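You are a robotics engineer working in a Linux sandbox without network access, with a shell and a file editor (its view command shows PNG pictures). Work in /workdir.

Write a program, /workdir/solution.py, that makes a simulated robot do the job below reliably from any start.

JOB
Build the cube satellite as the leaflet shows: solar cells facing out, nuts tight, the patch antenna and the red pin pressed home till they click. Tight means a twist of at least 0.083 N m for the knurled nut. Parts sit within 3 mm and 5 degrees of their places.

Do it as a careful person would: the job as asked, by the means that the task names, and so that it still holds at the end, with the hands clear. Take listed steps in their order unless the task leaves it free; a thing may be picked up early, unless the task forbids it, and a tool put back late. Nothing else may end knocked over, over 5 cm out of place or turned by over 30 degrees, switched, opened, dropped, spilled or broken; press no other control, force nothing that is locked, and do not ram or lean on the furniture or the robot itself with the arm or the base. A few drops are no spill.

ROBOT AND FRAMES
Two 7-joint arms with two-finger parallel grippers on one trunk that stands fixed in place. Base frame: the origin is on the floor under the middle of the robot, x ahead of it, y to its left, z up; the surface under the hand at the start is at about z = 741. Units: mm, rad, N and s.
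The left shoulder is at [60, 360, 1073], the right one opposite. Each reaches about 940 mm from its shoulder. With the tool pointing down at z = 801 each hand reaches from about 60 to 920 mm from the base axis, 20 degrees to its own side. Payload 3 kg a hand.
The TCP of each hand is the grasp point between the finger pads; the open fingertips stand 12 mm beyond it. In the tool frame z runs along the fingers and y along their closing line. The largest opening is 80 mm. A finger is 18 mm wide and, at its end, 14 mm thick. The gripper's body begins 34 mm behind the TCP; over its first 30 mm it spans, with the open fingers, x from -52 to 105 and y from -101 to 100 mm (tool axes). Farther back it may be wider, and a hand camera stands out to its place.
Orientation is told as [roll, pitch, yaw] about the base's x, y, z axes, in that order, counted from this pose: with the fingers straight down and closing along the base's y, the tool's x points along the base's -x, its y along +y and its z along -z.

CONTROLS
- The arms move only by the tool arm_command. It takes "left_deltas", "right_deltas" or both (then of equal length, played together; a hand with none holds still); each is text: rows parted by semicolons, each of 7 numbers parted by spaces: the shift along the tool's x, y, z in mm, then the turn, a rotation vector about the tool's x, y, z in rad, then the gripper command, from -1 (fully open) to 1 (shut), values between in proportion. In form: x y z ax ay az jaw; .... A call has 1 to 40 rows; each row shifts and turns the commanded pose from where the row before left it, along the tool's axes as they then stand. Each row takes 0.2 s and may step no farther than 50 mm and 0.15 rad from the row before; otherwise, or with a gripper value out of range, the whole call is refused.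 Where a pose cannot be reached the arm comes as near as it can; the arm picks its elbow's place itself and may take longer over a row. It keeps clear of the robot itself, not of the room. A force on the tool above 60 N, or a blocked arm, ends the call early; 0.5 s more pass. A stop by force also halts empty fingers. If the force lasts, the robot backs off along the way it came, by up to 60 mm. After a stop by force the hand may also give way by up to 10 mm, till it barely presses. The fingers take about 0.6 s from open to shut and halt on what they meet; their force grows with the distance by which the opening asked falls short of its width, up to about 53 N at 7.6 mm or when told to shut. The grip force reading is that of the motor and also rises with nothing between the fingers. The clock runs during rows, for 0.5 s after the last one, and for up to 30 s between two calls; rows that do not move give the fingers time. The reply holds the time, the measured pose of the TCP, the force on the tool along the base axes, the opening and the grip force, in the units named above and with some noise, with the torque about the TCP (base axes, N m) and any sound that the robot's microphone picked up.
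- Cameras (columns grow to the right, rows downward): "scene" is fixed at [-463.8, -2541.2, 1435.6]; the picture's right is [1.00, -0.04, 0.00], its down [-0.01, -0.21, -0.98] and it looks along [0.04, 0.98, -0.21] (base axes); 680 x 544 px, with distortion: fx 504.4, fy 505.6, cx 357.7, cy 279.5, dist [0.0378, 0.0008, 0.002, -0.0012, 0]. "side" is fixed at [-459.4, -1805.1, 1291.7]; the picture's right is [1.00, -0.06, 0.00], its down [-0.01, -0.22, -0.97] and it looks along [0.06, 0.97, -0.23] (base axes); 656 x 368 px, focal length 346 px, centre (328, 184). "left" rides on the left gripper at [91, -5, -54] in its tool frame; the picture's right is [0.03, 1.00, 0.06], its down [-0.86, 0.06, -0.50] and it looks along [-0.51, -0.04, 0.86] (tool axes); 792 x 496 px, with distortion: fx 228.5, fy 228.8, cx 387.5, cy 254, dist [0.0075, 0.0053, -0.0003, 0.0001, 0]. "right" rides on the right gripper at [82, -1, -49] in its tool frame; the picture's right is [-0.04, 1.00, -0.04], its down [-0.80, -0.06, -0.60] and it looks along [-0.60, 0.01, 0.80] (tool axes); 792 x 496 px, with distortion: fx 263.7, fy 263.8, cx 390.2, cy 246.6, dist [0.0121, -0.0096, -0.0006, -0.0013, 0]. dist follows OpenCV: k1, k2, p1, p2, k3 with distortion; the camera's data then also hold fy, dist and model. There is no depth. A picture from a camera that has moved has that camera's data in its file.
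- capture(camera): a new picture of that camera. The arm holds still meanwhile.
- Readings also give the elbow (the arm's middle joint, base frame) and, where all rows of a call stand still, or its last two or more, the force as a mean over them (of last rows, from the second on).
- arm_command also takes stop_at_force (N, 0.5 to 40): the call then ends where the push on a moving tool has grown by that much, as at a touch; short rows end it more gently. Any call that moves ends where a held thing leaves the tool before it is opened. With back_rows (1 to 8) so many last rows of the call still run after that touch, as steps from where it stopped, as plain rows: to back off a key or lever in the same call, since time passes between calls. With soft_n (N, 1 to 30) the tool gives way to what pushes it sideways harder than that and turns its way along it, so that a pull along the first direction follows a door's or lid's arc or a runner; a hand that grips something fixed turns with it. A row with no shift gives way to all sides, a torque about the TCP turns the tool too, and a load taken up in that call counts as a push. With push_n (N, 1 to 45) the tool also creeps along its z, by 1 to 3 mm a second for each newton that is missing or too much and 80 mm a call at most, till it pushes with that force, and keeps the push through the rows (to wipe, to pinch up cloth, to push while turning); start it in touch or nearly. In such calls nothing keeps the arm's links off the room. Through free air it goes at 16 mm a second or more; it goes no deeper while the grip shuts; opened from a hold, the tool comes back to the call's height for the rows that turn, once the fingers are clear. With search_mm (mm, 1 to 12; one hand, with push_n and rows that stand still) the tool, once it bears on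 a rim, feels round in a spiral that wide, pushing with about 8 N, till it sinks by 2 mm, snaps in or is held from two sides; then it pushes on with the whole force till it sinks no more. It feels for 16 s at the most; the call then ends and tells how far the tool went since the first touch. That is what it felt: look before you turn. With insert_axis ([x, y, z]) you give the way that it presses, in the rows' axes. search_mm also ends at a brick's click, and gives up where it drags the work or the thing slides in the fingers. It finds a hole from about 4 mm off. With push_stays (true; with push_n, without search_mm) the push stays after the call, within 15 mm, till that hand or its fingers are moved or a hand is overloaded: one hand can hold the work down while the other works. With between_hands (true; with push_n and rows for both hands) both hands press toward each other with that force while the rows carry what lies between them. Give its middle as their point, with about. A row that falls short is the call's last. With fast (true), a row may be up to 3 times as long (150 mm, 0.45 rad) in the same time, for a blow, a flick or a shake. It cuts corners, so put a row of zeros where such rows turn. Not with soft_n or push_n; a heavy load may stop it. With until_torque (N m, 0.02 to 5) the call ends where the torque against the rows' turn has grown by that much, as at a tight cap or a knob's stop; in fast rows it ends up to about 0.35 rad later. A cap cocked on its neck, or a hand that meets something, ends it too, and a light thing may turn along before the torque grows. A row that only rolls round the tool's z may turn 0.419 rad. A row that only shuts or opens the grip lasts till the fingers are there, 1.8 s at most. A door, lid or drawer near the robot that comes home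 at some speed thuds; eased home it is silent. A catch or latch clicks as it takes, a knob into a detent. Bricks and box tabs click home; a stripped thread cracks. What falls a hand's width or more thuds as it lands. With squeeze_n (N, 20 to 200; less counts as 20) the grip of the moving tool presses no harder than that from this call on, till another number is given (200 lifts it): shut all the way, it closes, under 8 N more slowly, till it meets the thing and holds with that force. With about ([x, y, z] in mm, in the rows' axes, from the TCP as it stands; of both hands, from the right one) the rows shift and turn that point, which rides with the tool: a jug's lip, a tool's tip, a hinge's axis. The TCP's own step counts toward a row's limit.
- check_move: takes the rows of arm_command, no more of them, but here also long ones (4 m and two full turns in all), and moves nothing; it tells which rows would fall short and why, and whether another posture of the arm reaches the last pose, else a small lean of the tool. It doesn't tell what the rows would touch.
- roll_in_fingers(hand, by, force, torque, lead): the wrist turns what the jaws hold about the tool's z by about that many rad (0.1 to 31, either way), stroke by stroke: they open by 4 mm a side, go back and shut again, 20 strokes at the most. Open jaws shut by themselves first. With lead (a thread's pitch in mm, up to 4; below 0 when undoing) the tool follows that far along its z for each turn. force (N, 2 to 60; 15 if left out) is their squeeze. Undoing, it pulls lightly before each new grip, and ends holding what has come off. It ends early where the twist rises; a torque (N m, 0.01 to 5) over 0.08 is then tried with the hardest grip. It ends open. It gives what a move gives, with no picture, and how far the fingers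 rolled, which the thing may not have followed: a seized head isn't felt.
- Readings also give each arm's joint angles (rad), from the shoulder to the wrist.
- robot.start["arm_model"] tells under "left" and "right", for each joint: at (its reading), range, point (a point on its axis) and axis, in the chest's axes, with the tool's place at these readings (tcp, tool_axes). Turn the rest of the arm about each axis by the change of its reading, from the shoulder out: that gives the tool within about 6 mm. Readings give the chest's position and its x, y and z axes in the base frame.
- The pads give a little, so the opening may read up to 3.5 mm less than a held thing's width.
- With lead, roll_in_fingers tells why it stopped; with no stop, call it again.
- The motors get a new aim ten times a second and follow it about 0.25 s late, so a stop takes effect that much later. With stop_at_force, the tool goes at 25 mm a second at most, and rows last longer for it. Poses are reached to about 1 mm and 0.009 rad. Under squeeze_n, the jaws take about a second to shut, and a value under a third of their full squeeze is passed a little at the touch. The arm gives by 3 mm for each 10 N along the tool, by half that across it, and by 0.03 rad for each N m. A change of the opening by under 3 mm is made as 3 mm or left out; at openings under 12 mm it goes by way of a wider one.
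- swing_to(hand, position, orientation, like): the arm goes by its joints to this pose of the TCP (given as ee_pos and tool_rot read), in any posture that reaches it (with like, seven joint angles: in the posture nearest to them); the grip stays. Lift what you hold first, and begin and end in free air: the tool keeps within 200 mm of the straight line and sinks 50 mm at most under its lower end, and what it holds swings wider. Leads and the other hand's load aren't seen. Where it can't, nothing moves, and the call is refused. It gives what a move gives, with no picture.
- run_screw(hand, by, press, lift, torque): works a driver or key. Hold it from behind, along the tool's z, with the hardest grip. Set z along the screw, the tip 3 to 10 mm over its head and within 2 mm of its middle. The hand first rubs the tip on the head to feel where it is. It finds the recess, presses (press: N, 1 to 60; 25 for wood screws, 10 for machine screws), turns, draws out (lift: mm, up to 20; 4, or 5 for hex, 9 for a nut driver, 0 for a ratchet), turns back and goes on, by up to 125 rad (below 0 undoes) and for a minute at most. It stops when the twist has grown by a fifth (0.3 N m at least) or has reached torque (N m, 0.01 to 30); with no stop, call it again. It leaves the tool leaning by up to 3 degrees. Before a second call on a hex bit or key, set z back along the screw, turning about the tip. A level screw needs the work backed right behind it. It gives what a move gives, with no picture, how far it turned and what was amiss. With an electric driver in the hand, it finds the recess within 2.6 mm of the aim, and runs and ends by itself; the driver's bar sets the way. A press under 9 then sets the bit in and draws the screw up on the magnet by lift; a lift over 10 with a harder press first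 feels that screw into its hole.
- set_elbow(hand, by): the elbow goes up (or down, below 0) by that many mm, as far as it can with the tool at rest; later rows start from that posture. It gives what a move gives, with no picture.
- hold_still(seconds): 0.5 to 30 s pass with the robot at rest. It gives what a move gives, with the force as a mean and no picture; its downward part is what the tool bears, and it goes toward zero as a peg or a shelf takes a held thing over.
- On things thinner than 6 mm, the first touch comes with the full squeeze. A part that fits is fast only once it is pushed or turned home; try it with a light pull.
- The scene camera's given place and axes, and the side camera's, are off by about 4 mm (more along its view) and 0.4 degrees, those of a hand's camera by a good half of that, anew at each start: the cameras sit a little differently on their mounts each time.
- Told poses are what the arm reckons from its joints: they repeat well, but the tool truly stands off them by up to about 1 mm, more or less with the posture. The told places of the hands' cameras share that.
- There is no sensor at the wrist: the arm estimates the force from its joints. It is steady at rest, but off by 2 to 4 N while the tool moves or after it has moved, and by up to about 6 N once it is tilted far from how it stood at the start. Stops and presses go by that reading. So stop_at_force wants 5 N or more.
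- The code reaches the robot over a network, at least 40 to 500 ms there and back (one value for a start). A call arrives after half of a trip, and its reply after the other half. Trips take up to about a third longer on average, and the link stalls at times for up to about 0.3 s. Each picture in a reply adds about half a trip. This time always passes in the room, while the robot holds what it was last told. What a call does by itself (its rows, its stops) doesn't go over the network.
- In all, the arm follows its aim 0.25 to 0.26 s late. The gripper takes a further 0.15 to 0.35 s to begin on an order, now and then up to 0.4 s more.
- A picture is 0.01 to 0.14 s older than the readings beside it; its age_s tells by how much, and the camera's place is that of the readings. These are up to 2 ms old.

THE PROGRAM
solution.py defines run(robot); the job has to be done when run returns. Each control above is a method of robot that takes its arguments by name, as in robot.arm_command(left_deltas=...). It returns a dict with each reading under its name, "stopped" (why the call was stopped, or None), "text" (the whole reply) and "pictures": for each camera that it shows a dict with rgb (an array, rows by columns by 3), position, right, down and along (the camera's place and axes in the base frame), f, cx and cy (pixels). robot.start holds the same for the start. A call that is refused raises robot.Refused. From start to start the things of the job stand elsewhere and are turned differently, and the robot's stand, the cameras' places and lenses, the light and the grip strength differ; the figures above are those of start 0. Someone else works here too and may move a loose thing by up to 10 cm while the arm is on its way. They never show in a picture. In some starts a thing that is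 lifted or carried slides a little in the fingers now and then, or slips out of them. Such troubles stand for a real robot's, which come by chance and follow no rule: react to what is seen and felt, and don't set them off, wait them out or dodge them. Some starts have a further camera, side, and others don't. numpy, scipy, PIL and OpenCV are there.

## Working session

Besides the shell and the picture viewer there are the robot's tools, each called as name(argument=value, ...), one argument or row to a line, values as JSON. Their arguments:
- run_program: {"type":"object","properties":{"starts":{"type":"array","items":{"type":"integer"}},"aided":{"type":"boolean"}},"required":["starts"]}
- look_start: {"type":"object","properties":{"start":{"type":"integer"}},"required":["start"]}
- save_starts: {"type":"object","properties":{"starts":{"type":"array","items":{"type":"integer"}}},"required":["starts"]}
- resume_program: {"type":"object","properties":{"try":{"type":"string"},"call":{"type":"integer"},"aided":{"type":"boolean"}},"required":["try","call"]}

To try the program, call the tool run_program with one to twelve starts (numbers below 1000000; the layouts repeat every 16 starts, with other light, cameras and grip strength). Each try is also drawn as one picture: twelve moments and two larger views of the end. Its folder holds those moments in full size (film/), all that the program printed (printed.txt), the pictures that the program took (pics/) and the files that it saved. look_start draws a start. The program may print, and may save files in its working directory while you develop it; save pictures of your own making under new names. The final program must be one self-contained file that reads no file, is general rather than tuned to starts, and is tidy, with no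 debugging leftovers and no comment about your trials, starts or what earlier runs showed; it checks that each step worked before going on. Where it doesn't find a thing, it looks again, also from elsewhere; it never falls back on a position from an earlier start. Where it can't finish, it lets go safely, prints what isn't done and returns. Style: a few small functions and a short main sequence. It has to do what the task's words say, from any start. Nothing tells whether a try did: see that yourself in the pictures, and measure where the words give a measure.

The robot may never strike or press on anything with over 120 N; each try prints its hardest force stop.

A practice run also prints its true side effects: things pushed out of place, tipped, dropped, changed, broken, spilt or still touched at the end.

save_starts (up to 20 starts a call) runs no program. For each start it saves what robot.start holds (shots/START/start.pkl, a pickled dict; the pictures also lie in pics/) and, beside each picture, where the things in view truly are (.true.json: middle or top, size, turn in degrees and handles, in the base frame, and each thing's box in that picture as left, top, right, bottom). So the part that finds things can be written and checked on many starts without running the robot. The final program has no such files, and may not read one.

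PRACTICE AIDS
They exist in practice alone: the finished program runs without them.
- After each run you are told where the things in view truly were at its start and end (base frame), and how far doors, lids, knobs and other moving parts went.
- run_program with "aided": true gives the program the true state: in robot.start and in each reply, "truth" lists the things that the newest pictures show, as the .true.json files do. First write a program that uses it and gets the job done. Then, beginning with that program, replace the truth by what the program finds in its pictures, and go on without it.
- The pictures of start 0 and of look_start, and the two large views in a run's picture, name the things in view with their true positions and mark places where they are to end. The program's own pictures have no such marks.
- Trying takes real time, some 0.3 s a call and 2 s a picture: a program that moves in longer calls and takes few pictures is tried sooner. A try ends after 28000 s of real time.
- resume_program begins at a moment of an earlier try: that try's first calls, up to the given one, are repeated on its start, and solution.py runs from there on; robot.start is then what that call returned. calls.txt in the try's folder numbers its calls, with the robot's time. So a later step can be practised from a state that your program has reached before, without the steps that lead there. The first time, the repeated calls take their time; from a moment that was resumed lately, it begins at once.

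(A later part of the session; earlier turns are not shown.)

```bash
cd /workdir && cat src/c_view.py src/d_parts.py
```

```text
# ---------------------------------------------------------------- pictures and edge fitting

@dataclass(eq=False)
class Thing:
    shape: Shape
    T: np.ndarray
    scale: float = 1.0
    kind: object = None
    support: float = 0.0

    def at(self, points):
        return apply(self.T, self.scale * np.asarray(points, float))

    def local(self, points):
        return apply(inv(self.T), points) / self.scale


def grain_of(image):
    """Edge strength (up to 1) times the cosine and sine of twice the direction across the edge."""
    gx, gy = (cv2.Sobel(image, -1, *d) / 8 / (0.5 + image.mean(2, keepdims=True) / 200) for d in ((1, 0), (0, 1)))
    grain = np.dstack([(gx * gx - gy * gy).sum(2), 2 * (gx * gy).sum(2)])
    size = np.maximum(norm(grain), 1e-6)[..., None]
    return cv2.GaussianBlur(grain / size * size ** 0.5 / (size ** 0.5 + 12), (0, 0), 0.7)


class View:
    """One picture of a hand camera. `lens` holds the correction of the camera's told place."""

    def __init__(self, picture, lens, others=()):
        self.rgb, self.lens, self.others = picture["rgb"], lens, list(others)
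        self.image = cv2.GaussianBlur(self.rgb.astype(np.float32), (0, 0), 0.7)
        self.told = shift(*picture["position"])
        axes = np.array([picture["right"], picture["down"], picture["along"]]).T
        self.told[:3, :3] = Rotation.from_matrix(axes).as_matrix()
        self.focal = np.array([picture["f"], picture.get("fy", picture["f"])])
        self.centre = np.array([picture["cx"], picture["cy"]])
        self.dist = np.array(picture.get("dist", np.zeros(5)), float)

    @property
    def T(self):
        return self.told @ self.lens

    def pixels(self, points, T=None):
        c = apply(inv(self.T if T is None else T), points)
        x, y = (np.clip(c[..., i] / np.maximum(c[..., 2], 1e-3), -2.6, 2.6) for i in (0, 1))
        k1, k2, p1, p2, k3 = self.dist
        r2 = x * x + y * y
        gain = 1 + r2 * (k1 + r2 * (k2 + r2 * k3))
        uv = np.stack([x * gain + 2 * p1 * x * y + p2 * (r2 + 2 * x * x),
                       y * gain + p1 * (r2 + 2 * y * y) + 2 * p2 * x * y], -1) * self.focal + self.centre
        folded = (1 + r2 * (3 * k1 + r2 * (5 * k2 + 7 * r2 * k3)) < 0.3) | (r2 > 6.7)
        return np.where(folded[..., None], -1e3, uv)

    def rays(self, uv):
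        flat = cv2.undistortPoints(np.reshape((uv - self.centre) / self.focal, (-1, 1, 2)), np.eye(3), self.dist)
        return unit(np.c_[flat[:, 0], np.ones(len(flat))] @ self.T[:3, :3].T)

    def sees(self, points, others=()):
        uv = self.pixels(points)
        seen = ((uv > 4) & (uv < np.array(self.rgb.shape[1::-1]) - 5)).all(-1)
        for thing in [*self.others, *others]:
            seen[seen] = ~thing.shape.hides(thing.local(points[seen]), thing.local(self.T[:3, 3]))
        return seen

    def sample(self, uv, image=None):
        uv = uv.astype(np.float32)
        return cv2.remap(self.image if image is None else image, uv[..., 0], uv[..., 1], cv2.INTER_LINEAR,
                         borderMode=cv2.BORDER_REPLICATE)

    def outline(self, thing, others=()):
        """The thing's visible edge points (own axes), with their pixels and normals in the picture."""
        e = thing.shape.edges
        sight = thing.local(self.T[:3, 3]) - e[:, :3]
        points = e[:, :3] + e[:, 9:] * unit(np.cross(e[:, 3:6], sight))
        keep = (e[:, 6:9] * sight).sum(1) >= 0
        keep[keep] = self.sees(thing.at(points[keep]), [thing, *others])
        points = points[keep]
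        uv = self.pixels(thing.at(points))
        along = self.pixels(thing.at(points + e[keep, 3:6])) - uv
        keep = norm(along) > 0.15
        return points[keep], uv[keep], unit(along[keep])[:, ::-1] * [1, -1]

    @cached_property
    def grain(self):
        return grain_of(self.image)

    @cached_property
    def clear(self):
        """1 where the hand and its load are not in the way."""
        uv = np.dstack(np.meshgrid(*(np.arange(1.5, size, 4) for size in self.rgb.shape[1::-1])))
        seen = self.sees(self.T[:3, 3] + 300 * self.rays(uv)).reshape(uv.shape[:2])
        return cv2.resize(ndimage.binary_erosion(seen).astype(np.float32), self.rgb.shape[1::-1])

    def match(self, uv, normal):
        """How well edges with these normals lie at these pixels: a mean over the last axis but one."""
        twice = np.stack([normal[..., 0] ** 2 - normal[..., 1] ** 2, 2 * normal[..., 0] * normal[..., 1]], -1)
        return (self.sample(uv, self.grain) * twice).sum(-1).mean(-1)

    def edges_moved(self, uv, normal, reach):
        """Offset (px) and weight along each normal, for the best shift of the whole outline."""
        moves = np.mgrid[-reach:reach + 1, -reach:reach + 1].reshape(2, -1).T
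        some = slice(None, None, 1 + len(uv) // 300)
        score = self.match(uv[some] + moves[:, None], normal[some]) / (1 + (norm(moves) / reach / 3) ** 2)
        return normal @ moves[score.argmax()], np.full(len(uv), 4 * max(score.max(), 0) ** 2)

    def edges_near(self, uv, normal, reach):
        """Offset (px) and weight of the clearest colour step along each normal."""
        steps = np.arange(-reach - 1.0, reach + 1.01, 0.5)
        line = uv[:, None] + steps[:, None] * normal[:, None]
        aside = normal[:, None, ::-1] * [1, -1]
        colour = sum(self.sample(line + k * aside) for k in (-1, 0, 1)) / 3
        slope = norm(colour[:, 2:] - colour[:, :-2]) / (0.5 + colour.mean((1, 2))[:, None] / 200)
        before, here, after = slope[:, :-2], slope[:, 1:-1], slope[:, 2:]
        peak = (here >= before) & (here > after)
        offset = steps[2:-2] + 0.25 * (after - before) / np.maximum(2 * here - before - after, 1e-6)
        worth = peak * here ** 2 / (here ** 2 + 10 ** 2)
        best = np.arange(len(uv)), (worth * np.sqrt(here) / (1 + (1.5 * offset / reach) ** 2)).argmax(1)
        return np.where(peak[best], offset[best], 0), worth[best]


FLAT, STANDING = (5, 5, 0.3, 1e-4, 1e-4, 0.3, 1e-5), (3, 3, 0.5, 1e-4, 1e-4, 0.05, 1e-5)
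NEAR, FAR = (3, 3, 2, 2, 1.5, 1.5), (12, 5, 3, 3, 2, 2, 1.5, 1.5)


def fit(thing, views, spread=FLAT, reaches=FAR, others=(), axes=np.eye(3), lens_spread=(1e-6, 1e-6)):
    """A copy of the thing, moved till its edges lie on those in the pictures, with the share that does as support.

    spread: how far it may stray from its given pose (shift and turn in these axes, scale).
    reaches: how far edges are looked for in each round (px). lens_spread: the same as spread, for the camera's place.
    """
    lens = views[0].lens
    given, given_lens = thing, lens.copy()
    sigma = np.r_[spread, np.repeat(lens_spread, 3)]
    state = np.zeros(13)
    for reach in reaches:
        H, g, agree = np.diag(sigma ** -2.0), -state / sigma ** 2, [np.zeros(5)]
        for view in views:
            points, uv, normal = view.outline(thing, others)
            if len(points) < 3:
                continue
            offset, worth = (view.edges_moved if reach > 4 else view.edges_near)(uv, normal, reach)
            J = edge_jacobian(view, thing, thing.at(points), normal)
            J[:, :6] = J[:, :6] @ np.kron(np.eye(2), axes)
            weight = worth / (1 + (reach <= 4) * (offset / (0.3 * reach)) ** 2) ** 2 / (0.4 + len(points) / 100)
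            H += J.T @ (J * weight[:, None])
            g += J.T @ (weight * offset)
            agree.append(worth * (abs(offset) < 0.8))
        state += np.linalg.solve(H, g)
        T = pose(given.T[:3, 3] + axes @ state[:3], axes @ state[3:6]) @ shift(*-given.T[:3, 3]) @ given.T
        thing = replace(given, T=T, scale=given.scale * (1 + state[6]), support=np.concatenate(agree).mean())
        lens[:] = given_lens @ pose(state[7:10], state[10:])
    return thing


def edge_jacobian(view, thing, points, normal):
    """How far edge points move along their normals per change of the thing's pose and scale, and of the lens."""
    uv = view.pixels(points)
    grad = np.stack([((view.pixels(points + 0.05 * axis) - uv) * normal).sum(1) / 0.05 for axis in (X, Y, Z)], 1)
    arm, R = points - thing.T[:3, 3], view.T[:3, :3]
    return np.c_[grad, np.cross(arm, grad), (arm * grad).sum(1),
                 -grad @ R, -np.cross(points - view.T[:3, 3], grad) @ R]


# ---------------------------------------------------------------- the kit at its nominal size, each part as it lies

RODS = np.array([(-33, 30), (33, 34), (-33, -30), (33, -26)], float)
ROD_TIP, RAIL_TOP = 128.0, 120.7
SLOTS = [shift(0, y, 4.6) for y in (-31, 4, 39, 73)]
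QUARTERS = [spin(k * np.pi / 2) for k in range(4)]


def frame_shape():
    frame = Shape(3).box((-64.4, 64.4), (-64.4, 64.4), (0, 6.8)).rect((-50, 50), (-50, 50), 16.1)
    frame.solid((-50, 50), (-50, 50), (6.8, 16.1)).join(Shape(1.5).box((-23.7, 23.7), (37.3, 42.2), (16.1, 20.3), True))
    rail = Shape(1).solid((42, 50), (42, 50), (16.1, RAIL_TOP - 8))
    for span in (41.4, 44.6), (44.6, 49.8):
        rail.rect(span, span, RAIL_TOP).solid(span, span, (16.1, RAIL_TOP))
    for quarter, (x, y) in zip(QUARTERS, RODS):
        frame.join(rail, quarter).join(Shape(1.5).drum(x, y, 4.25, (16.1, 20.3), True))
        frame.barrel(x, y, 1.8, (20.3, ROD_TIP - 3)).solid((x - 1, x + 1), (y - 1, y + 1), (ROD_TIP - 3, ROD_TIP))
    return frame


def plate_shape(half, notch, zs, plain):
    side = Shape(2).solid((0, half), (-notch, notch), zs)
    for z, seen in zip(zs, (1, -plain)):
        side.line((half, -notch, z), (half, notch, z), seen * X)
        for sign in (-1, 1):
            side.line((notch, sign * notch, z), (half, sign * notch, z), seen * sign * Y)
    plate = Shape(1.2)
    for quarter in QUARTERS:
        plate.join(side, quarter)
    return plate


def board_shape(header):
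    board = plate_shape(44, 40, (0, 1.8), True).join(Shape(2).box((-23.9, 23.9), (37.3, 42.5), (1.8, header), True))
    for x, y in RODS:
        board.ring(x, y, 2, 4.65).ring(x, y, 2, 2.25)
    return board


def battery_shape():
    cells = Shape(2).barrel(-9.5, 12.3, 9.4, (-30, 30)).barrel(9.5, 12.3, 9.4, (-30, 30))
    holder = Shape(2).rect((-19.8, 19.8), (-30.9, 30.9), 1.8, 1).solid((-19.8, 19.8), (-30.9, 30.9), (1.8, 11))
    return board_shape(29.3).join(cells, spin(np.pi / 2, X)).join(holder)


def chip_shape(header, x, y, plain):
    return board_shape(header).join(Shape(2).box((-x, x), (-y, y), (1.8, 15.5), plain))


def deck_shape():
    deck = plate_shape(50, 40.9, (26.9, 30.4), False).join(Shape(2).drum(0, 0, 21.2, (30.4, 41.6)))
    deck.rect((-2.85, 2.85), (-2.85, 2.85), 48.9).solid((-2.85, 2.85), (-2.85, 2.85), (41.6, 48.9))
    deck.drum(0, -36, 5.9, (30.4, 35.9)).ring(0, -36, 35.9, 3.7)
    for x, y in RODS:
        deck.ring(x, y, 30.4, 2.2).solid((x - 4, x + 4), (y - 4, y + 4), (0, 27))
    return deck


def spacer_shape():
    spacer = Shape(1.5).solid((-3, 3), (-26, 26), (0, 23.6))
    for side in (-1, 1):
        spacer.ring(0, 30 * side, 27.6, 5).ring(0, 30 * side, 27, 2.35).line((3 * side, -24, 23.6), (3 * side, 24, 23.6))
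        spacer.solid((-4, 4), (26 * side, 34 * side), (0, 27))
    return spacer


def panel_shape():
    flat = Shape(2).solid((-43.8, 43.8), (0, 93.7), (-1, 1)).line((-27, 87.3, 1), (27, 87.3, 1), Z)
    for side in (-1, 1):
        flat.rect((-43.8, 43.8), (0, 93.7), -side, side).line((35.7 * side, 15, 1), (35.7 * side, 79, 1), Z)
        flat.line((35.7 * side, 79, 1), (27.4 * side, 87.3, 1), Z)
    return Shape().join(flat, spin(np.pi / 2, X))


def rack_shape(slots):
    rack = Shape(3).box((-49.8, 49.8), (-90, 90), (0, 4.3), True).solid((-30, 30), (-45, 87), (4.3, 23))
    for slot in slots:
        rack.join(Shape().solid((-46, 46), (-4, 4), (0, 94)), slot)
    return rack.join(Shape(1.5).ring(0, -74.6, 24.3, 8.9).ring(0, -74.6, 24.3, 2.7).solid((-6, 6), (-81, -68), (0, 24)))


def nut_shape():
    return Shape(1).ring(0, 0, 16.8, 7.5).ring(0, 0, 16.8, 2.2).solid((-5.3, 5.3), (-5.3, 5.3), (0, 16.8))


def patch_shape():
    return Shape(1.5).box((-12.5, 12.5), (-12.5, 12.5), (0, 11.8)).rect((-9, 9), (-9, 9), 11.9)


def pin_shape():
    upright = Shape(1).barrel(0, 0, 2.1, (5, 20)).barrel(0, 0, 7, (-20.5, 2.5))
    return Shape().join(upright.ring(0, 0, -21.3, 6.5).ring(0, 0, 3.9, 6.5), shift(z=7) @ spin(np.pi / 2, Y))


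def above(value, limit):
    """A soft value > limit."""
    return np.clip(0.5 + (value / (limit + 1e-3) - 1) / 0.2, 0, 1)


def gold(r, g, b):
    return above(r, 1.35 * b) * above(g, 1.2 * b) * above(g, 0.55 * r)


def red(r, g, b):
    return above(r, 1.7 * g) * above(r, 1.4 * b)


def green(r, g, b):
    return above(g, 1.2 * r) * above(g, 0.98 * b)


def blue(r, g, b):
    return above(b, 1.3 * r) * above(b, 1.1 * g)


def grey(r, g, b):
    return above(np.minimum(np.minimum(r, g), b) + 5, 0.75 * np.maximum(np.maximum(r, g), b))


def white(r, g, b):
    return grey(r, g, b) * above(g, 85)


def spots(xs, ys):
    return np.array([(x, y) for x in xs for y in ys], float)


@dataclass(eq=False)
class Kind:
    """level: height of the outline to look for. turns: how often in a turn that outline repeats, and the part itself.

    spots: places at that level which have the colour. grips: (x, y, height of the fingertips, yaw, width).
    """
    name: str
    count: int
    shape: Shape
    level: float
    turns: tuple
    colour: callable
    spots: np.ndarray
    grips: list


ACROSS = np.pi / 2
ROUND = np.arange(12) * np.pi / 12
CORNERS = np.vstack([spots((-39, -26, 26, 39), (-18, 18)), spots((-18, 18), (-39, -26, 26, 39))])
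FRAME = Kind("frame", 1, frame_shape(), 11, (4, 1), grey, 1.46 * CORNERS,
             [(-29, 0, 109, 0, 64), (29, 4, 109, 0, 64), (0, -24, 109, 1.63, 70), (0, 28, 109, 1.63, 70)])
RACK = Kind("rack", 1, rack_shape(SLOTS), 3, (1, 1), white, spots((-44, -22, 22, 44), (-84, -72)),
            [(0, -75, 11, yaw, 17.6) for yaw in ROUND])
BATTERY = Kind("battery board", 1, battery_shape(), 2, (4, 1), green, CORNERS,
               [(0, 0, 4.5, ACROSS, 39.6), (0, 40, 22.5, 0, 5.2)])
COMPUTER = Kind("computer board", 1, chip_shape(29.3, 17.9, 17.9, True), 2, (4, 1), blue, CORNERS,
                [(0, 0, 5, ACROSS, 35.8), (0, 40, 19.5, 0, 5.2)])
RADIO = Kind("radio board", 1, chip_shape(10.8, 18.8, 19.8, False), 2, (4, 1), red, CORNERS,
             [(0, 0, 5, ACROSS, 37.6)])
DECK = Kind("antenna deck", 1, deck_shape(), 30, (4, 1), gold, CORNERS, [(0, 0, 33, yaw, 42.4) for yaw in ROUND[3:10]])
SPACER = Kind("spacer bar", 4, spacer_shape(), 25, (2, 2), grey, spots([0], range(-20, 21, 5)),
              [(0, 0, 10, ACROSS, 6), (3, 0, 10, 0, 70), (-3, 0, 10, 0, 70)])
PANEL = Kind("solar panel", 4, panel_shape(), 94, (2, 1), green, spots(range(-40, 41, 8), [0]), [(0, 0, 81, 0, 2)])
NUT = Kind("knurled nut", 4, nut_shape(), 17, (36, 36), gold, spots((-3, 3), (-3, 3)), [(0, 0, 10.5, yaw, 16) for yaw in ROUND])
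PATCH = Kind("patch antenna", 1, patch_shape(), 12, (4, 4), white, spots((-9, 0, 9), (-9, 0, 9)),
             [(*aside * spin(yaw)[:2, 0], tips, yaw, 25) for yaw in (0, ACROSS) for aside, tips in ((0, 3), (-6, 3), (6, 3), (0, 9))])
PIN = Kind("red pin", 1, pin_shape(), 7, (1, 1), red, spots((-18, -12, -6, 0), (-3, 3)),
           [(-12, 0, 1.5, 0, 14), *((-9, 0, 1.5, yaw, 27) for yaw in (-0.9, -0.5, 0.5, 0.9)),
            *((0, y, 1.5, yaw, 44) for yaw in ROUND[5:8] for y in (-4, 0, 4))])
```

```bash
cd /workdir && cat src/e_arm.py src/g_bench.py
```

```text
# ---------------------------------------------------------------- the arms

REST = np.eye(4)
FOREARM = np.array([(x, y, -66 + 0.4 * max(y - 100, -x - 10, 0)) for x in range(-60, 200, 10) for y in range(-70, 141, 10)
                    if y < 180 - 0.5 * x])
SCATTER = np.diag(np.repeat([0.33, 0.003], 3) ** 2)


class Arm:
    """One arm. T is the measured pose of its tool, aim the commanded one; load is what it holds, in the tool's axes."""

    def __init__(self, robot, side):
        self.robot, self.side = robot, side
        self.sign = 1 if side == "left" else -1
        self.shoulder = np.array(robot.start["chest position"]) + [60, 360 * self.sign, 0]
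        self.lens, self.opening, self.load = np.eye(4), 80.0, None
        self.read(robot.start)
        self.aim, self.doubt = self.T, SCATTER
        self.mount = inv(self.T) @ View(robot.start["pictures"][side], self.lens).told

    def read(self, reply):
        rotation = Rotation.from_euler("xyz", reply[f"{self.side}_tool_rot"]).as_rotvec()
        self.T = pose(reply[f"{self.side}_ee_pos"], rotation) @ DOWN
        self.force = np.array(reply[f"{self.side}_wrist_force"])
        self.width = reply[f"{self.side}_gripper_width"]
        self.reply = reply

    def wrist(self, T):
        """For poses of the tool: how far the wrist is from the shoulder, and the last joint's angle from its middle."""
        x, y, z = np.moveaxis(inv(T)[..., :3, :] @ [*self.shoulder, 1] + 207 * Z, -1, 0)
        return np.hypot(np.hypot(x, y) - 88, z), wrap(-np.arctan2(y, x) - 0.785 * self.sign)

    def strain(self, T):
        """Grows towards the limits of the arm's reach, and is infinite beyond them."""
        stretch, roll = self.wrist(T)
        strain = np.maximum(stretch - 680, 0) / 30 + np.maximum(abs(roll) - 2.3, 0) / 0.4
        return np.where((stretch > 710) | (abs(roll) > 2.7), np.inf, strain)

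    def skin(self, T, opening):
        """For a pose of the tool: points on the hand, and under the forearm, which bulges inwards at the wrist."""
        elbow = self.shoulder
        for _ in range(3):
            back = unit(apply(inv(T), elbow) * [1, 1, 0])
            wrist = apply(T, 88 * back - 207 * Z)
            half = (wrist - self.shoulder) / 2
            elbow = self.shoulder + half + max(360 ** 2 - half @ half, 40 ** 2) ** 0.5 * Z
        along, inward = unit(elbow - wrist), self.sign * T[:3, :3] @ np.cross(back, Z)
        forearm = wrist + FOREARM @ [along, inward, self.sign * np.cross(along, inward)]
        return np.vstack([apply(T, hand_skin(opening)), forearm])

    def within_reach(self, T):
        """The pose, drawn towards the shoulder as far as need be."""
        while self.wrist(T)[0] > 710:
            T = shift(*5 * unit(self.shoulder - T[:3, 3])[:2]) @ T
        return T

    def steps(self, start, goal, stride):
        """Rows for a straight way, on which the last joint does not pass its stop."""
        across = np.cross(start[:3, 2], goal[:3, 2])
        swing = unit(across) * np.arctan2(norm(across), start[:3, 2] @ goal[:3, 2])
        roll = yaw_of(inv(pose(turn=swing) @ start) @ goal)
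        expected = self.wrist(goal)[1] - self.wrist(start)[1]
        roll = expected + wrap(roll - expected)
        way = goal[:3, 3] - start[:3, 3]
        n = int(max(norm(way) / stride, np.hypot(norm(swing), roll) / 0.145)) + 1
        poses = [pose(start[:3, 3] + t * way, t * swing) @ shift(*-start[:3, 3]) @ start @ spin(t * roll)
                 for t in np.linspace(0, 1, n + 1)]
        return [inv(a) @ b for a, b in zip(poses, poses[1:])]

    def row(self, step):
        """A step is a change of the pose, or a new opening of the fingers."""
        if np.isscalar(step):
            self.opening, step = min(step, 80), REST
        return " ".join(f"{value:.6f}" for value in (*step[:3, 3], *turn_of(step), 1 - self.opening / 40))

    def send(self, steps, **options):
        """Plays the steps; tells whether they ran to their end."""
        for first in range(0, len(steps), 40):
            rows = "; ".join(map(self.row, steps[first:first + 40]))
            self.read(self.robot.arm_command(**{f"{self.side}_deltas": rows}, **options))
            if self.reply["stopped"]:
                return False
        return True

    def track(self, goal):
        """Rows add up on a pose that is not told: a Kalman filter finds it in the readings, which scatter about it."""
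        back = inv(goal) @ self.aim
        A = np.kron(np.eye(2), back[:3, :3])
        A[:3, 3:] = np.cross(back[:3, 3], back[:3, :3].T).T
        miss = inv(goal) @ self.T
        miss = np.r_[miss[:3, 3], turn_of(miss)]
        doubt = A @ self.doubt @ A.T + SCATTER * (1e4 if (miss ** 2 > 9 * SCATTER.diagonal()).any() else 0.01)
        gain = doubt @ inv(doubt + SCATTER)
        self.aim, self.doubt = goal @ pose(*np.split(gain @ miss, 2)), doubt - gain @ doubt

    def move(self, *goals, stride=45, **options):
        """Goes through the poses, with a rest at each; tells whether it got there."""
        steps = []
        for start, goal in zip((self.aim, *goals), goals):
            steps += self.steps(start, goal, stride) + [REST]
        done = self.send(steps, **options)
        self.track(goals[-1])
        return done and norm((self.aim - goals[-1])[:3, 3]) < 0.5

    def settle(self, goal):
        if not any(self.move(goal) for _ in range(4)):
            raise Trouble("the arm did not get to its goal")

    def touch(self, way, force):
        """Goes straight on till it meets something with that force; returns how much of the way is left."""
        start, self.aim = self.aim, shift(*way) @ self.aim
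        if self.send(self.steps(start, self.aim, 45) + [REST], stop_at_force=force):
            return 0.0
        gone = unit(way) @ (self.T - start)[:3, 3]
        self.aim = shift(*gone * unit(way)) @ start
        return norm(way) - gone

    def grip(self, opening, **options):
        self.send([opening, REST], **options)
        return self.width

    def look(self):
        return self.view_of(self.robot.capture(camera=self.side))

    def view_of(self, reply):
        view = View(reply["pictures"][self.side], self.lens)
        view.tool = view.told @ inv(self.mount)
        view.others.append(Thing(hand_shape(self.width), view.tool))
        return view

    def facing(self, point, distance, yaw=0.0, lean=0.0):
        """The pose in which the camera looks straight at the point, the fingers leaning back by lean."""
        T = spin(yaw) @ spin(lean, Y) @ DOWN
        return shift(*(point - apply(T @ self.mount, distance * Z))) @ T


# ---------------------------------------------------------------- what is known of the table and the things on it

SEEN = 0.4
LOOSE_KINDS = (RACK, DECK, RADIO, BATTERY, COMPUTER, PATCH, NUT, SPACER, PIN)


@dataclass
class Bench:
    """used: the parts that are built in, in the frame's nominal axes. bare, mat, ground: maps on the grid."""
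    table: float = 755.0
    frame: Thing = None
    loose: list = field(default_factory=list)
    used: list = field(default_factory=list)
    bare: np.ndarray = None
    mat: np.ndarray = None
    ground: np.ndarray = None

    @property
    def scale(self):
        return self.frame.scale

    @property
    def rack(self):
        return self.all_of(RACK)[0]

    def copy(self):
        return replace(self, frame=replace(self.frame), loose=[replace(one) for one in self.loose], used=[*self.used])

    def things(self, *without):
        return [thing for thing in (self.frame, *self.loose) if thing not in without]

    def all_of(self, kind):
        return [thing for thing in self.loose if thing.kind is kind]

    def built_in(self, kind):
        return sum(part.kind is kind for part in self.used)

    def single_out_panel(self):
        """Makes the foremost panel in the rack a thing of its own."""
        slot, *behind = SLOTS[self.built_in(PANEL):]
        self.rack.shape = rack_shape(behind)
        self.loose.append(Thing(PANEL.shape, self.rack.T @ shift(*self.scale * slot[:3, 3]), self.scale, PANEL))

    def build_in(self, part, seat):
        self.loose.remove(part)
        self.used.append(replace(part, T=seat))
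        self.frame.shape = Shape().join(self.frame.shape).join(part.shape, seat, edges=part.kind not in (PANEL, NUT, PIN))

    def find_frame(self, views):
        """Finds the empty frame, whose size and foot give the kit's scale and the table's height."""
        poses = [found for z in range(729, 754, 6) for found in likely_poses(FRAME, views, z, 0.96, 2)]
        tries = []
        for _, T in sorted(poses, key=lambda one: -one[0])[:4]:
            near = best_views(views, T[:3, 3])
            for scale in (0.92, 0.96, 1.0):
                tries.append(fit(Thing(frame_shape(), T, scale, FRAME), near, (5, 5, 5, 1e-4, 1e-4, 0.1, 0.02)))
        best = max(tries, key=lambda thing: thing.support)
        near = best_views(views, best.T[:3, 3])
        tries = [fit(replace(best, T=best.T @ turn), near, (5, 5, 5, 1e-4, 1e-4, 0.1, 0.02)) for turn in QUARTERS]
        self.frame = max(tries, key=lambda thing: thing.support)
        self.table = self.frame.T[2, 3]
        return self.frame.support > SEEN

    def map_trays(self):
        """Wide things that hide the mat are trays with a floor and a rim if parts lie on them, else rise like the leaflet."""
        standing = footprint([thing for thing in self.things() if thing.T[2, 3] < self.table + 2], 4)
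        inside = distance_to(self.bare | standing | ~self.mat)
        wide, _ = ndimage.label((distance_to(inside > 68) < 100) & (inside > 0))
        trays = np.isin(wide, [wide[cells(thing.T[:3, 3])] for thing in self.loose])
        self.ground = (wide > 0) * np.where(trays, np.where(inside < 9, 11, 4), 5 + 1.5 * inside)

    def place_of(self, seat):
        """A pose that is given in the frame's nominal axes, in the base's."""
        return self.frame.T @ pose(self.scale * seat[:3, 3], turn_of(seat))

    def seat_at(self, place):
        seat = inv(self.frame.T) @ place
        return pose(seat[:3, 3] / self.scale, turn_of(seat))

    def room_under(self, points, things):
        """By how much the points could sink before one of them touches something."""
        room = (points[:, 2] - self.table - self.ground[cells(points)]).min()
        for thing in things:
            low, high = thing.shape.boxes[:, 0], thing.shape.boxes[:, 1]
            near = points[points[:, 2] < thing.T[2, 3] + high[:, 2].max() + room]
            near = near[norm(near[:, :2] - thing.T[:2, 3]) < thing.shape.radius + 3]
            if len(near):
                local = thing.local(near)[:, None]
                over = ((local[..., :2] > low[:, :2] - 1.5) & (local[..., :2] < high[:, :2] + 1.5)).all(2)
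                room = np.min(thing.scale * (local[..., 2] - high[:, 2])[over], initial=room)
        return room

    def floor_under(self, thing):
        around = footprint([thing], 10) & ~footprint([thing], 3)
        return self.table + 4 * (self.bare[around].mean() < 0.3)

    def find(self, kind, views):
        """Adds the things of the kind that the views show and that are not known yet."""
        missing = kind.count - len(self.all_of(kind)) - self.built_in(kind)
        if missing <= 0:
            return
        allowed = self.mat & ~footprint(self.things(), 2)
        tries = []
        for _, T in likely_poses(kind, views, self.table + 2, self.scale, 2 * missing + 2, allowed):
            thing = Thing(kind.shape, T, self.scale, kind)
            T[2, 3] = self.floor_under(thing)
            near = best_views(views, T[:3, 3])
            for k in range(kind.turns[0] // kind.turns[1]):
                turned = replace(thing, T=T @ spin(2 * np.pi * k / kind.turns[0]))
                tries.append(fit(turned, near, reaches=FAR[1:], others=self.things()))
        for thing in sorted(tries, key=lambda one: -one.support):
            taken = footprint(self.things(), 2)[cells(thing.T[:3, 3])]
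            if missing and not taken and thing.support > SEEN and colour_share(thing, views) > 0.4:
                self.loose.append(thing)
                missing -= 1
```

```bash
cd /workdir && cat src/h_plan.py src/i_job.py
```

```text
# ---------------------------------------------------------------- the leaflet's steps, and how to take the parts

@dataclass
class Step:
    """seats: equally good end poses in the frame's axes. entry: how far above them the part first meets its guide."""
    kind: Kind
    seats: list
    entry: float


def threaded(kind, z, x=0.0, y=0.0):
    turns = min(kind.turns[1], 12)
    return Step(kind, [shift(x, y, z) @ spin(2 * np.pi * k / turns) for k in range(turns)], ROD_TIP - z)


def storey(board, z):
    return [threaded(board, z), threaded(SPACER, z + 1.6, -33, 0), threaded(SPACER, z + 1.6, 33, 4)]


STACK = [*storey(BATTERY, 22), *storey(COMPUTER, 51.6), threaded(RADIO, 81.2)]
WALLS = 4 * [Step(PANEL, [turn @ shift(0, -47.1, 16.1) for turn in QUARTERS], RAIL_TOP - 16.1)]
TOP = [threaded(DECK, 83.6), *(threaded(NUT, 114, x, y) for x, y in RODS),
       Step(PIN, [shift(0, -36, 123.4) @ spin(2 * yaw) @ spin(np.pi / 2, Y) @ shift(z=-7) for yaw in ROUND], 18),
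       Step(PATCH, [shift(z=126.3) @ turn for turn in QUARTERS], 5.4)]
GAP = 4.0


@dataclass
class Grip:
    """tool: the tool's pose in the part's axes. goal: the part's pose at the end."""
    arm: Arm
    part: Thing
    tool: np.ndarray
    width: float
    goal: np.ndarray
    cost: float

    @property
    def opening(self):
        return min(max(self.width + 2 * GAP, 12.5), 80)

    def skin(self, T):
        return self.arm.skin(T @ self.tool, self.opening)


@lru_cache
def holds(kind, scale):
    """The tool's poses in the axes of such a part, with the widths there and how awkward they are."""
    found = []
    for (x, y, tips, yaw, width), half, lean in product(kind.grips, (0, np.pi), np.radians(range(-45, 46, 9))):
        place = scale * np.array([x, y, tips]) + (12 * np.cos(lean) + 9 * abs(np.sin(lean))) * Z
        found.append((shift(*place) @ spin(yaw + half) @ spin(lean, Y) @ DOWN, scale * width,
                      10 * abs(lean) + np.hypot(x, y) / 10 + (tips - kind.grips[0][2]) / 4))
    return [np.array(column) for column in zip(*found)]


def grips(arms, part, goals):
    """The ways within reach to take the part and bring it to one of the goals, the easiest first."""
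    tools, widths, awkward = holds(part.kind, part.scale)
    found = []
    for arm, goal in product(arms, goals):
        starts, ends = part.T @ tools, goal @ tools
        cost = awkward + arm.strain(starts) + arm.strain(ends) + 10 * (1 + ends[:, 2, 2]) + arm.wrist(starts)[0] / 1000
        found += [Grip(arm, part, tools[i], widths[i], goal, cost[i])
                  for i in np.flatnonzero(np.isfinite(cost) & (ends[:, 2, 2] < -0.69))]
    return sorted(found, key=lambda grip: grip.cost)


def roomy_grips(bench, arms, part, goals, lift=0.0):
    """The grips with room for the hand, both at the part and that far above the goal."""
    others = bench.things(part)
    for grip in grips(arms, part, goals):
        if (bench.room_under(grip.skin(part.T), [part, *others]) > 0.5
                and bench.room_under(grip.skin(grip.goal), others) > -lift):
            yield grip


def grip_for(bench, arms, step, parts=None):
    """The easiest grip by which the step can be done, or None."""
    goals = [bench.place_of(seat) for seat in step.seats if all(norm((seat - part.T)[:3, 3]) > 1 for part in bench.used)]
    lift = bench.scale * max(step.entry - 15, step.entry / 2)
    choices = [next(roomy_grips(bench, arms, part, goals, lift), None) for part in parts or bench.all_of(step.kind)]
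    return min(filter(None, choices), key=lambda grip: grip.cost, default=None)


# ---------------------------------------------------------------- bringing things within reach

@contextmanager
def imagined(thing, T):
    thing.T, real = T, thing.T
    try:
        yield
    finally:
        thing.T = real


def soles(thing, poses):
    """For each of the poses, points that cover the thing's underside."""
    corners = thing.scale * thing.shape.corners
    sole = lattice(*np.linspace(corners.min(0), corners.max(0), 15).T[:2], [0])
    return sole @ poses[:, :3, :3].transpose(0, 2, 1) + poses[:, None, :3, 3]


def effort(thing, poses):
    return norm(soles(thing, poses) - soles(thing, thing.T[None])).mean(1)


def shoulder_distances(arms, poses):
    return np.array([norm(poses[:, :2, 3] - arm.shoulder[:2]) for arm in arms])


def poses_on_mat(bench, thing, turns, pitch):
    """Poses of the thing all over the mat, turned from its own by these angles."""
    places = GRID[::pitch, ::pitch][bench.mat[::pitch, ::pitch]] + bench.table * Z
    poses = np.tile([spin(yaw_of(thing.T) + turn) for turn in np.radians(turns)], (len(places), 1, 1, 1))
    poses[..., :3, 3] = places[:, None]
    return poses.reshape(-1, 4, 4)


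def free_poses(bench, arms, thing, blocked=False):
    """Poses within reach to put the thing down in, the roomy and near ones first."""
    poses = poses_on_mat(bench, thing, range(-180, 180, 45) if thing is not bench.frame else (-30, 0, 30), 25)
    poses = poses[shoulder_distances(arms, poses).min(0) < 840]
    free = distance_to(footprint(bench.things(thing), 0) | (bench.ground > 0) | ~bench.mat | blocked)
    room = free[cells(soles(thing, poses))].min(1)
    cost = effort(thing, poses) + 4 * np.maximum(90 - room, 0) + 3 * np.maximum(shoulder_distances(arms, poses).min(0) - 740, 0)
    return poses[room > 10][cost[room > 10].argsort()][:500]


def clearance(bench, grip):
    """How much room there is under the hand and the part on the level way to the goal."""
    way = between(grip.part.T, grip.goal, 13)
    if not all(np.isfinite(grip.arm.strain(T @ grip.tool)) for T in way):
        return -np.inf
    points = [*soles(grip.part, way), *map(grip.skin, way)]
    return bench.room_under(np.vstack(points), bench.things(grip.part))


def drag_to(bench, arms, goal):
    """The grip by which the rack can be slid to the goal, or None."""
    return next((grip for grip in roomy_grips(bench, arms, bench.rack, [goal]) if clearance(bench, grip) > -1), None)


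def can_take(bench, arms, thing):
    return any(roomy_grips(bench, arms, thing, [thing.T]))


def carry_to(bench, arms, thing, poses, useful=lambda: True):
    """The grip that brings the thing to the first of the poses in which it is useful."""
    for T in poses if can_take(bench, arms, thing) else []:
        with imagined(thing, T):
            if not useful():
                continue
        for grip in roomy_grips(bench, arms, thing, [T]):
            if np.isfinite(clearance(bench, grip)):
                return grip
    raise Trouble(f"there is no way to bring the {thing.kind.name} to a better place")


def regrip(bench, arms, step):
    """The grip that lays a part for the step where it can be taken as the step needs."""
    if step.kind is PANEL or not bench.all_of(step.kind):
        raise Trouble(f"there is no {step.kind.name} to be taken")
    part = bench.all_of(step.kind)[0]
    return carry_to(bench, arms, part, free_poses(bench, arms, part), lambda: grip_for(bench, arms, step, [part]))


def rack_lanes(bench, arms):
    """Poses to which the rack can be slid so that its panels are in reach, each with the cells that it passes."""
    rack, lanes = bench.rack, []
    free = distance_to((bench.ground > 0) | ~bench.mat) + 10 * footprint([rack], 2)
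    poses = np.concatenate([[rack.T], poses_on_mat(bench, rack, range(-72, 73, 12), 7)])
    for slot in SLOTS:
        far = shoulder_distances(arms, poses @ shift(*rack.scale * slot[:3, 3])).min(0)
        poses = poses[far < np.where(effort(rack, poses) > 0, 778, 788)]
    for T in poses[effort(rack, poses).argsort()]:
        way = between(rack.T, T, 13)
        if free[cells(soles(rack, way))].min() > 6 and all(effort(replace(rack, T=T), old[None]) > 25 for old, _ in lanes):
            lanes.append((T, footprint([replace(rack, T=T) for T in way], 0)))
            if len(lanes) == 60:
                break
    return lanes


def arrangements(bench, arms):
    """Stands for the frame that both arms reach, each with a pose and lane for the rack; the likely best first."""
    frame, rack = bench.frame, bench.rack
    stands = np.concatenate([[frame.T], poses_on_mat(bench, frame, range(-45, 45, 15), 5)])
    stands = stands[shoulder_distances(arms, stands).max(0) < 780]
    under, moved = cells(soles(frame, stands)), effort(frame, stands)
    parts = distance_to(footprint(bench.things(frame, rack), 0))
    base = (np.maximum(shoulder_distances(arms, stands).max(0) - 725, 0) ** 2 / 100 + 0.01 * moved + 6 * (moved > 0)
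            + 0.05 * np.maximum(90 - parts[under].min(1), 0))
    plans = []
    for T, lane in rack_lanes(bench, arms):
        room = distance_to(lane | (bench.ground > 0) | ~bench.mat)[under].min(1)
        cost = base + 150 / (room + 0.1) + 0.03 * effort(rack, T[None]) + 8 * (np.minimum(parts[under].min(1), parts[lane].min()) < 10)
        for _ in range(4):
            stand = stands[cost.argmin()]
            repeats = sum(norm((stand - plan[1])[:3, 3]) < 30 for plan in plans)
            plans.append((cost.min() + repeats, stand, T, lane))
            cost[norm((stands - stand)[:, :3, 3]) < 45] = np.inf
    return sorted(plans, key=lambda plan: plan[0])


def rearranging(bench, arms, stand, goal, lane):
    """Yields the grips, one after the other, that bring the frame to the stand and the rack to its goal."""
    frame, needed = bench.frame, lane | footprint([replace(bench.frame, T=stand)], 0)

    def stays_handy():
        with imagined(frame, stand):
            return can_take(bench, arms, part)

    for part in bench.things(frame, bench.rack):
        if (footprint([part], 10) & needed).any() or not stays_handy():
            yield carry_to(bench, arms, part, free_poses(bench, arms, part, needed), stays_handy)
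    if effort(bench.rack, goal[None]) > 1:
        if (footprint([frame], 5) & lane).any() or not drag_to(bench, arms, goal):
            yield carry_to(bench, arms, frame, [stand, *free_poses(bench, arms, frame, lane)], lambda: drag_to(bench, arms, goal))
        yield drag_to(bench, arms, goal)
    if effort(frame, stand[None]) > 6:
        yield carry_to(bench, arms, frame, [stand])


def rehearse(bench, arms, stand, goal, lane):
    """How hard the job would be with this arrangement."""
    bench, home, cost = bench.copy(), bench.rack.T, 0.0
    try:
        for grip in rearranging(bench, arms, stand, goal, lane):
            grip.part.T, cost = grip.goal, cost + 3
        for step in STACK + WALLS + TOP:
            if step.kind is PANEL:
                bench.single_out_panel()
            if step.kind is DECK and effort(bench.rack, home[None]) > 10:
                bench.rack.T, cost = home, cost + (0 if drag_to(bench, arms, home) else 200)
            if not grip_for(bench, arms, step):
                grip = regrip(bench, arms, step)
                grip.part.T, cost = grip.goal, cost + 3 + grip.cost
            grip = grip_for(bench, arms, step)
            bench.build_in(grip.part, bench.seat_at(grip.goal))
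            cost += grip.cost
    except Trouble:
        return 1e4 - 100 * len(bench.used)
    return cost


def best_arrangement(bench, arms):
    best, least = None, np.inf
    for cost, *plan in arrangements(bench, arms)[:30]:
        if cost + 55 < least:
            cost += rehearse(bench, arms, *plan)
            best, least = (plan, cost) if cost < least else (best, least)
    if not best:
        raise Trouble("there is no room for the frame and the rack within reach")
    return best


# ---------------------------------------------------------------- the job

class Builder:
    def __init__(self, robot):
        self.robot, self.bench = robot, Bench()
        self.arms = [Arm(robot, side) for side in ("left", "right")]

    def park(self, arm):
        home = shift(420, 480 * arm.sign, 1080) @ DOWN
        if norm((arm.aim - home)[:3, 3]) > 5:
            arm.move(arm.within_reach(shift(z=max(1000 - arm.aim[2, 3], 0)) @ arm.aim), home)

    def travel(self, arm, goal):
        """Up, over everything on the table and down to the goal, with the other arm out of the way."""
        self.park(self.arms[arm is self.arms[0]])
        points = np.vstack([hand_skin(80)] + ([arm.load.at(arm.load.shape.corners)] if arm.load else []))
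        hang = max(-(points @ T[2, :3]).min() for T in (arm.aim, goal))
        height = self.bench.table + 160 + hang
        tops = [arm.within_reach(shift(z=height - T[2, 3]) @ T) for T in (arm.aim, goal) if T[2, 3] < height]
        arm.move(*tops, goal)
        if norm((arm.T - goal)[:3, 3]) > 8:
            arm.settle(goal)

    def overview(self, arm):
        views = []
        for y, distance in (350, 340), (70, 360):
            self.travel(arm, arm.within_reach(arm.facing(np.array([725, y * arm.sign, 741]), distance, lean=0.33)))
            views.append(arm.look())
        return views

    def circle(self, arm):
        """Views of the frame from several sides."""
        views, middle = [], self.bench.frame.at(60 * Z)
        ahead = np.arctan2(*(middle - arm.shoulder)[1::-1])
        for yaw, lean, distance in (0, 0.45, 240), (-1.2, 0, 230), (0, 0, 230), (1.2, 0, 230), (0, -0.35, 290):
            T = arm.facing(middle, distance, ahead + yaw, lean)
            self.travel(arm, arm.within_reach(shift(z=max(self.bench.table + 180 - T[2, 3], 0)) @ T))
            views.append(arm.look())
        return views

    def survey(self):
        """Finds the frame, corrects the cameras' places on it, and finds all the rest."""
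        bench, views, rounds = self.bench, [], []
        for arm in self.arms:
            views += [arm.view_of(self.robot.start), *self.overview(arm)]
        if not bench.find_frame(views[:3]) and not bench.find_frame(views[3:]):
            raise Trouble("the frame is not to be seen")
        for arm in self.arms[::-1]:
            around = self.circle(arm)
            rounds.append((around, fit(bench.frame, around, (5, 5, 8, 1e-4, 1e-4, 0.05, 0.02), FAR + 3 * NEAR,
                                       lens_spread=(2.5, 0.005))))
        bench.table, scale = np.mean([(frame.T[2, 3], frame.scale) for _, frame in rounds], 0)
        for around, frame in rounds:
            frame.T[2, 3], frame.scale = bench.table, scale
            bench.frame = fit(frame, around, (2, 2, 1e-3, 1e-4, 1e-4, 0.02, 1e-5), 2 * NEAR, lens_spread=(2.5, 0.005))
        bench.bare, bench.mat = bare_mat(views, bench.table)
        for kind in LOOSE_KINDS:
            bench.find(kind, views)
        bench.map_trays()

    def follow(self, thing, view, spread=FLAT, reaches=FAR):
        """Updates the thing's pose from a new view; tells whether it is there."""
        others = self.bench.things(thing)
        tries = [fit(thing, [view], spread, rounds, others) for rounds in (NEAR, reaches)]
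        best = max(tries, key=lambda one: one.support)
        if best.support > SEEN:
            thing.T = best.T
        return best.support > SEEN

    def take(self, grip):
        arm, part = grip.arm, grip.part
        arm.opening = min(grip.width + 30, 80)
        self.travel(arm, shift(z=45) @ part.T @ grip.tool)
        view = arm.look()
        if part.kind is not PANEL and not self.follow(part, view):
            raise Trouble(f"the {part.kind.name} is no longer there")
        arm.opening = grip.opening
        arm.settle(shift(z=25) @ part.T @ grip.tool)
        if arm.touch(-25 * Z, 10) > 1.5:
            raise Trouble(f"the fingers met something at the {part.kind.name}")
        held = inv(arm.T) @ part.T
        held[1, 3] -= (held @ grip.tool)[1, 3]
        if not min(width for *_, width in part.kind.grips) * part.scale - 4 < arm.grip(0, squeeze_n=200) < grip.width + 2:
            raise Trouble(f"the {part.kind.name} is not in the fingers")
        arm.load = replace(part, T=held)

    def let_go(self, grip):
        arm = grip.arm
        arm.grip(grip.opening)
        arm.load = None
        arm.move(shift(z=50) @ arm.aim)
        arm.grip(80)

    def relocate(self, grip):
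        """Slides the rack, or carries anything else low over the table, to the grip's goal."""
        arm, part = grip.arm, grip.part
        self.take(grip)
        lift = 0 if part.kind is RACK else 12 - clearance(self.bench, grip)
        arm.move(*(shift(z=lift) @ T @ inv(arm.load.T) for T in between(part.T, grip.goal, 13)), stride=20)
        if lift:
            arm.touch(-lift * Z, 12)
        part.T = grip.goal
        self.let_go(grip)
        if not self.follow(part, arm.look()):
            raise Trouble(f"the {part.kind.name} is not where it was put")

    def arrange(self):
        """Brings the frame and the panels within reach."""
        self.rack_home = self.bench.rack.T
        for grip in rearranging(self.bench, self.arms, *best_arrangement(self.bench, self.arms)):
            self.relocate(grip)

    def put_rack_back(self):
        if effort(self.bench.rack, self.rack_home[None]) > 10:
            self.relocate(drag_to(self.bench, self.arms, self.rack_home))

    def next_panel(self):
        """Looks at the foremost panel in the rack from its front, and notes how it stands in its slot."""
        bench, rack = self.bench, self.bench.rack
        middle = rack.at(SLOTS[bench.built_in(PANEL)][:3, 3] + 80 * Z)
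        arm = min(self.arms, key=lambda one: norm(one.shoulder - middle))
        self.travel(arm, arm.within_reach(arm.facing(middle, 150, yaw_of(rack.T) + ACROSS)))
        view = arm.look()
        if not self.follow(rack, view):
            raise Trouble("the rack is no longer there")
        bench.single_out_panel()
        panel = bench.loose.pop()
        tries = [fit(replace(panel, T=panel.T @ shift(x) @ spin(lean, X) @ turn), [view],
                     (2, 0.5, 0.3, 0.02, 1e-4, 0.01, 1e-5), NEAR, bench.things(), panel.T[:3, :3])
                 for x, lean, turn in product((-1.5, 1.5), (-0.025, 0, 0.025), QUARTERS[:1])]
        bench.loose.append(max(tries, key=lambda one: one.support))

    def inspect(self, arm):
        """Sees how the load sits in the fingers and where the frame is."""
        view, load = arm.look(), arm.load
        seen = fit(replace(load, T=view.tool @ load.T), [view], (1, 1, 0.3, 0.005, 0.005, 0.02, 1e-5), FAR[1:],
                   axes=view.tool[:3, :3])
        if load.kind is not PANEL:
            load.T = inv(view.tool) @ seen.T
        view.others.append(seen)
        if not self.follow(self.bench.frame, view, STANDING):
            raise Trouble("the frame is no longer there")

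    def lead_in(self, step, grip, seat):
        """Brings the load onto its rods or into its slot, as far as the hand has room."""
        arm, bench, entry = grip.arm, self.bench, self.bench.scale * step.entry

        def tool_at(lift):
            return shift(z=lift) @ bench.place_of(seat) @ inv(arm.load.T)

        self.travel(arm, tool_at(entry + 20))
        for x, y in (0, 0), (0, 0), (1, 0), (-1, 0), (0, 1), (0, -1):
            self.inspect(arm)
            arm.settle(tool_at(entry + 4) @ shift(x, y))
            lowest = max(3 - bench.room_under(arm.skin(tool_at(0), grip.opening), bench.things(grip.part)), -1)
            if lowest + arm.touch((lowest - entry - 4) * Z, 12) < entry - 4:
                return
            arm.move(tool_at(entry + 20))
        raise Trouble(f"the {step.kind.name} does not go in")

    def upright(self, arm, point, yaws=2 * ROUND):
        """The tool with its fingertips at a point of the frame, in the yaw that leaves the last joint most play."""
        poses = [shift(z=12) @ self.bench.place_of(pose(point, yaw * Z)) @ DOWN for yaw in yaws]
        return min(poses, key=lambda T: abs(arm.wrist(T)[1]))

    def mount(self, step):
        bench = self.bench
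        if step.kind is PANEL:
            self.next_panel()
        if not grip_for(bench, self.arms, step):
            self.relocate(regrip(bench, self.arms, step))
        grip = grip_for(bench, self.arms, step)
        seat = bench.seat_at(grip.goal)
        self.take(grip)
        self.lead_in(step, grip, seat)
        if step.kind is NUT:
            self.screw_on(grip.arm, seat)
        self.let_go(grip)
        seen = fit(replace(grip.part, T=bench.place_of(seat)), [grip.arm.look()], (1, 1, 3, 0.01, 0.01, 0.02, 1e-5), others=[bench.frame])
        if step.kind in (PIN, PATCH):
            self.press_home(grip.arm, step, seat)
        bench.build_in(grip.part, seat)
```

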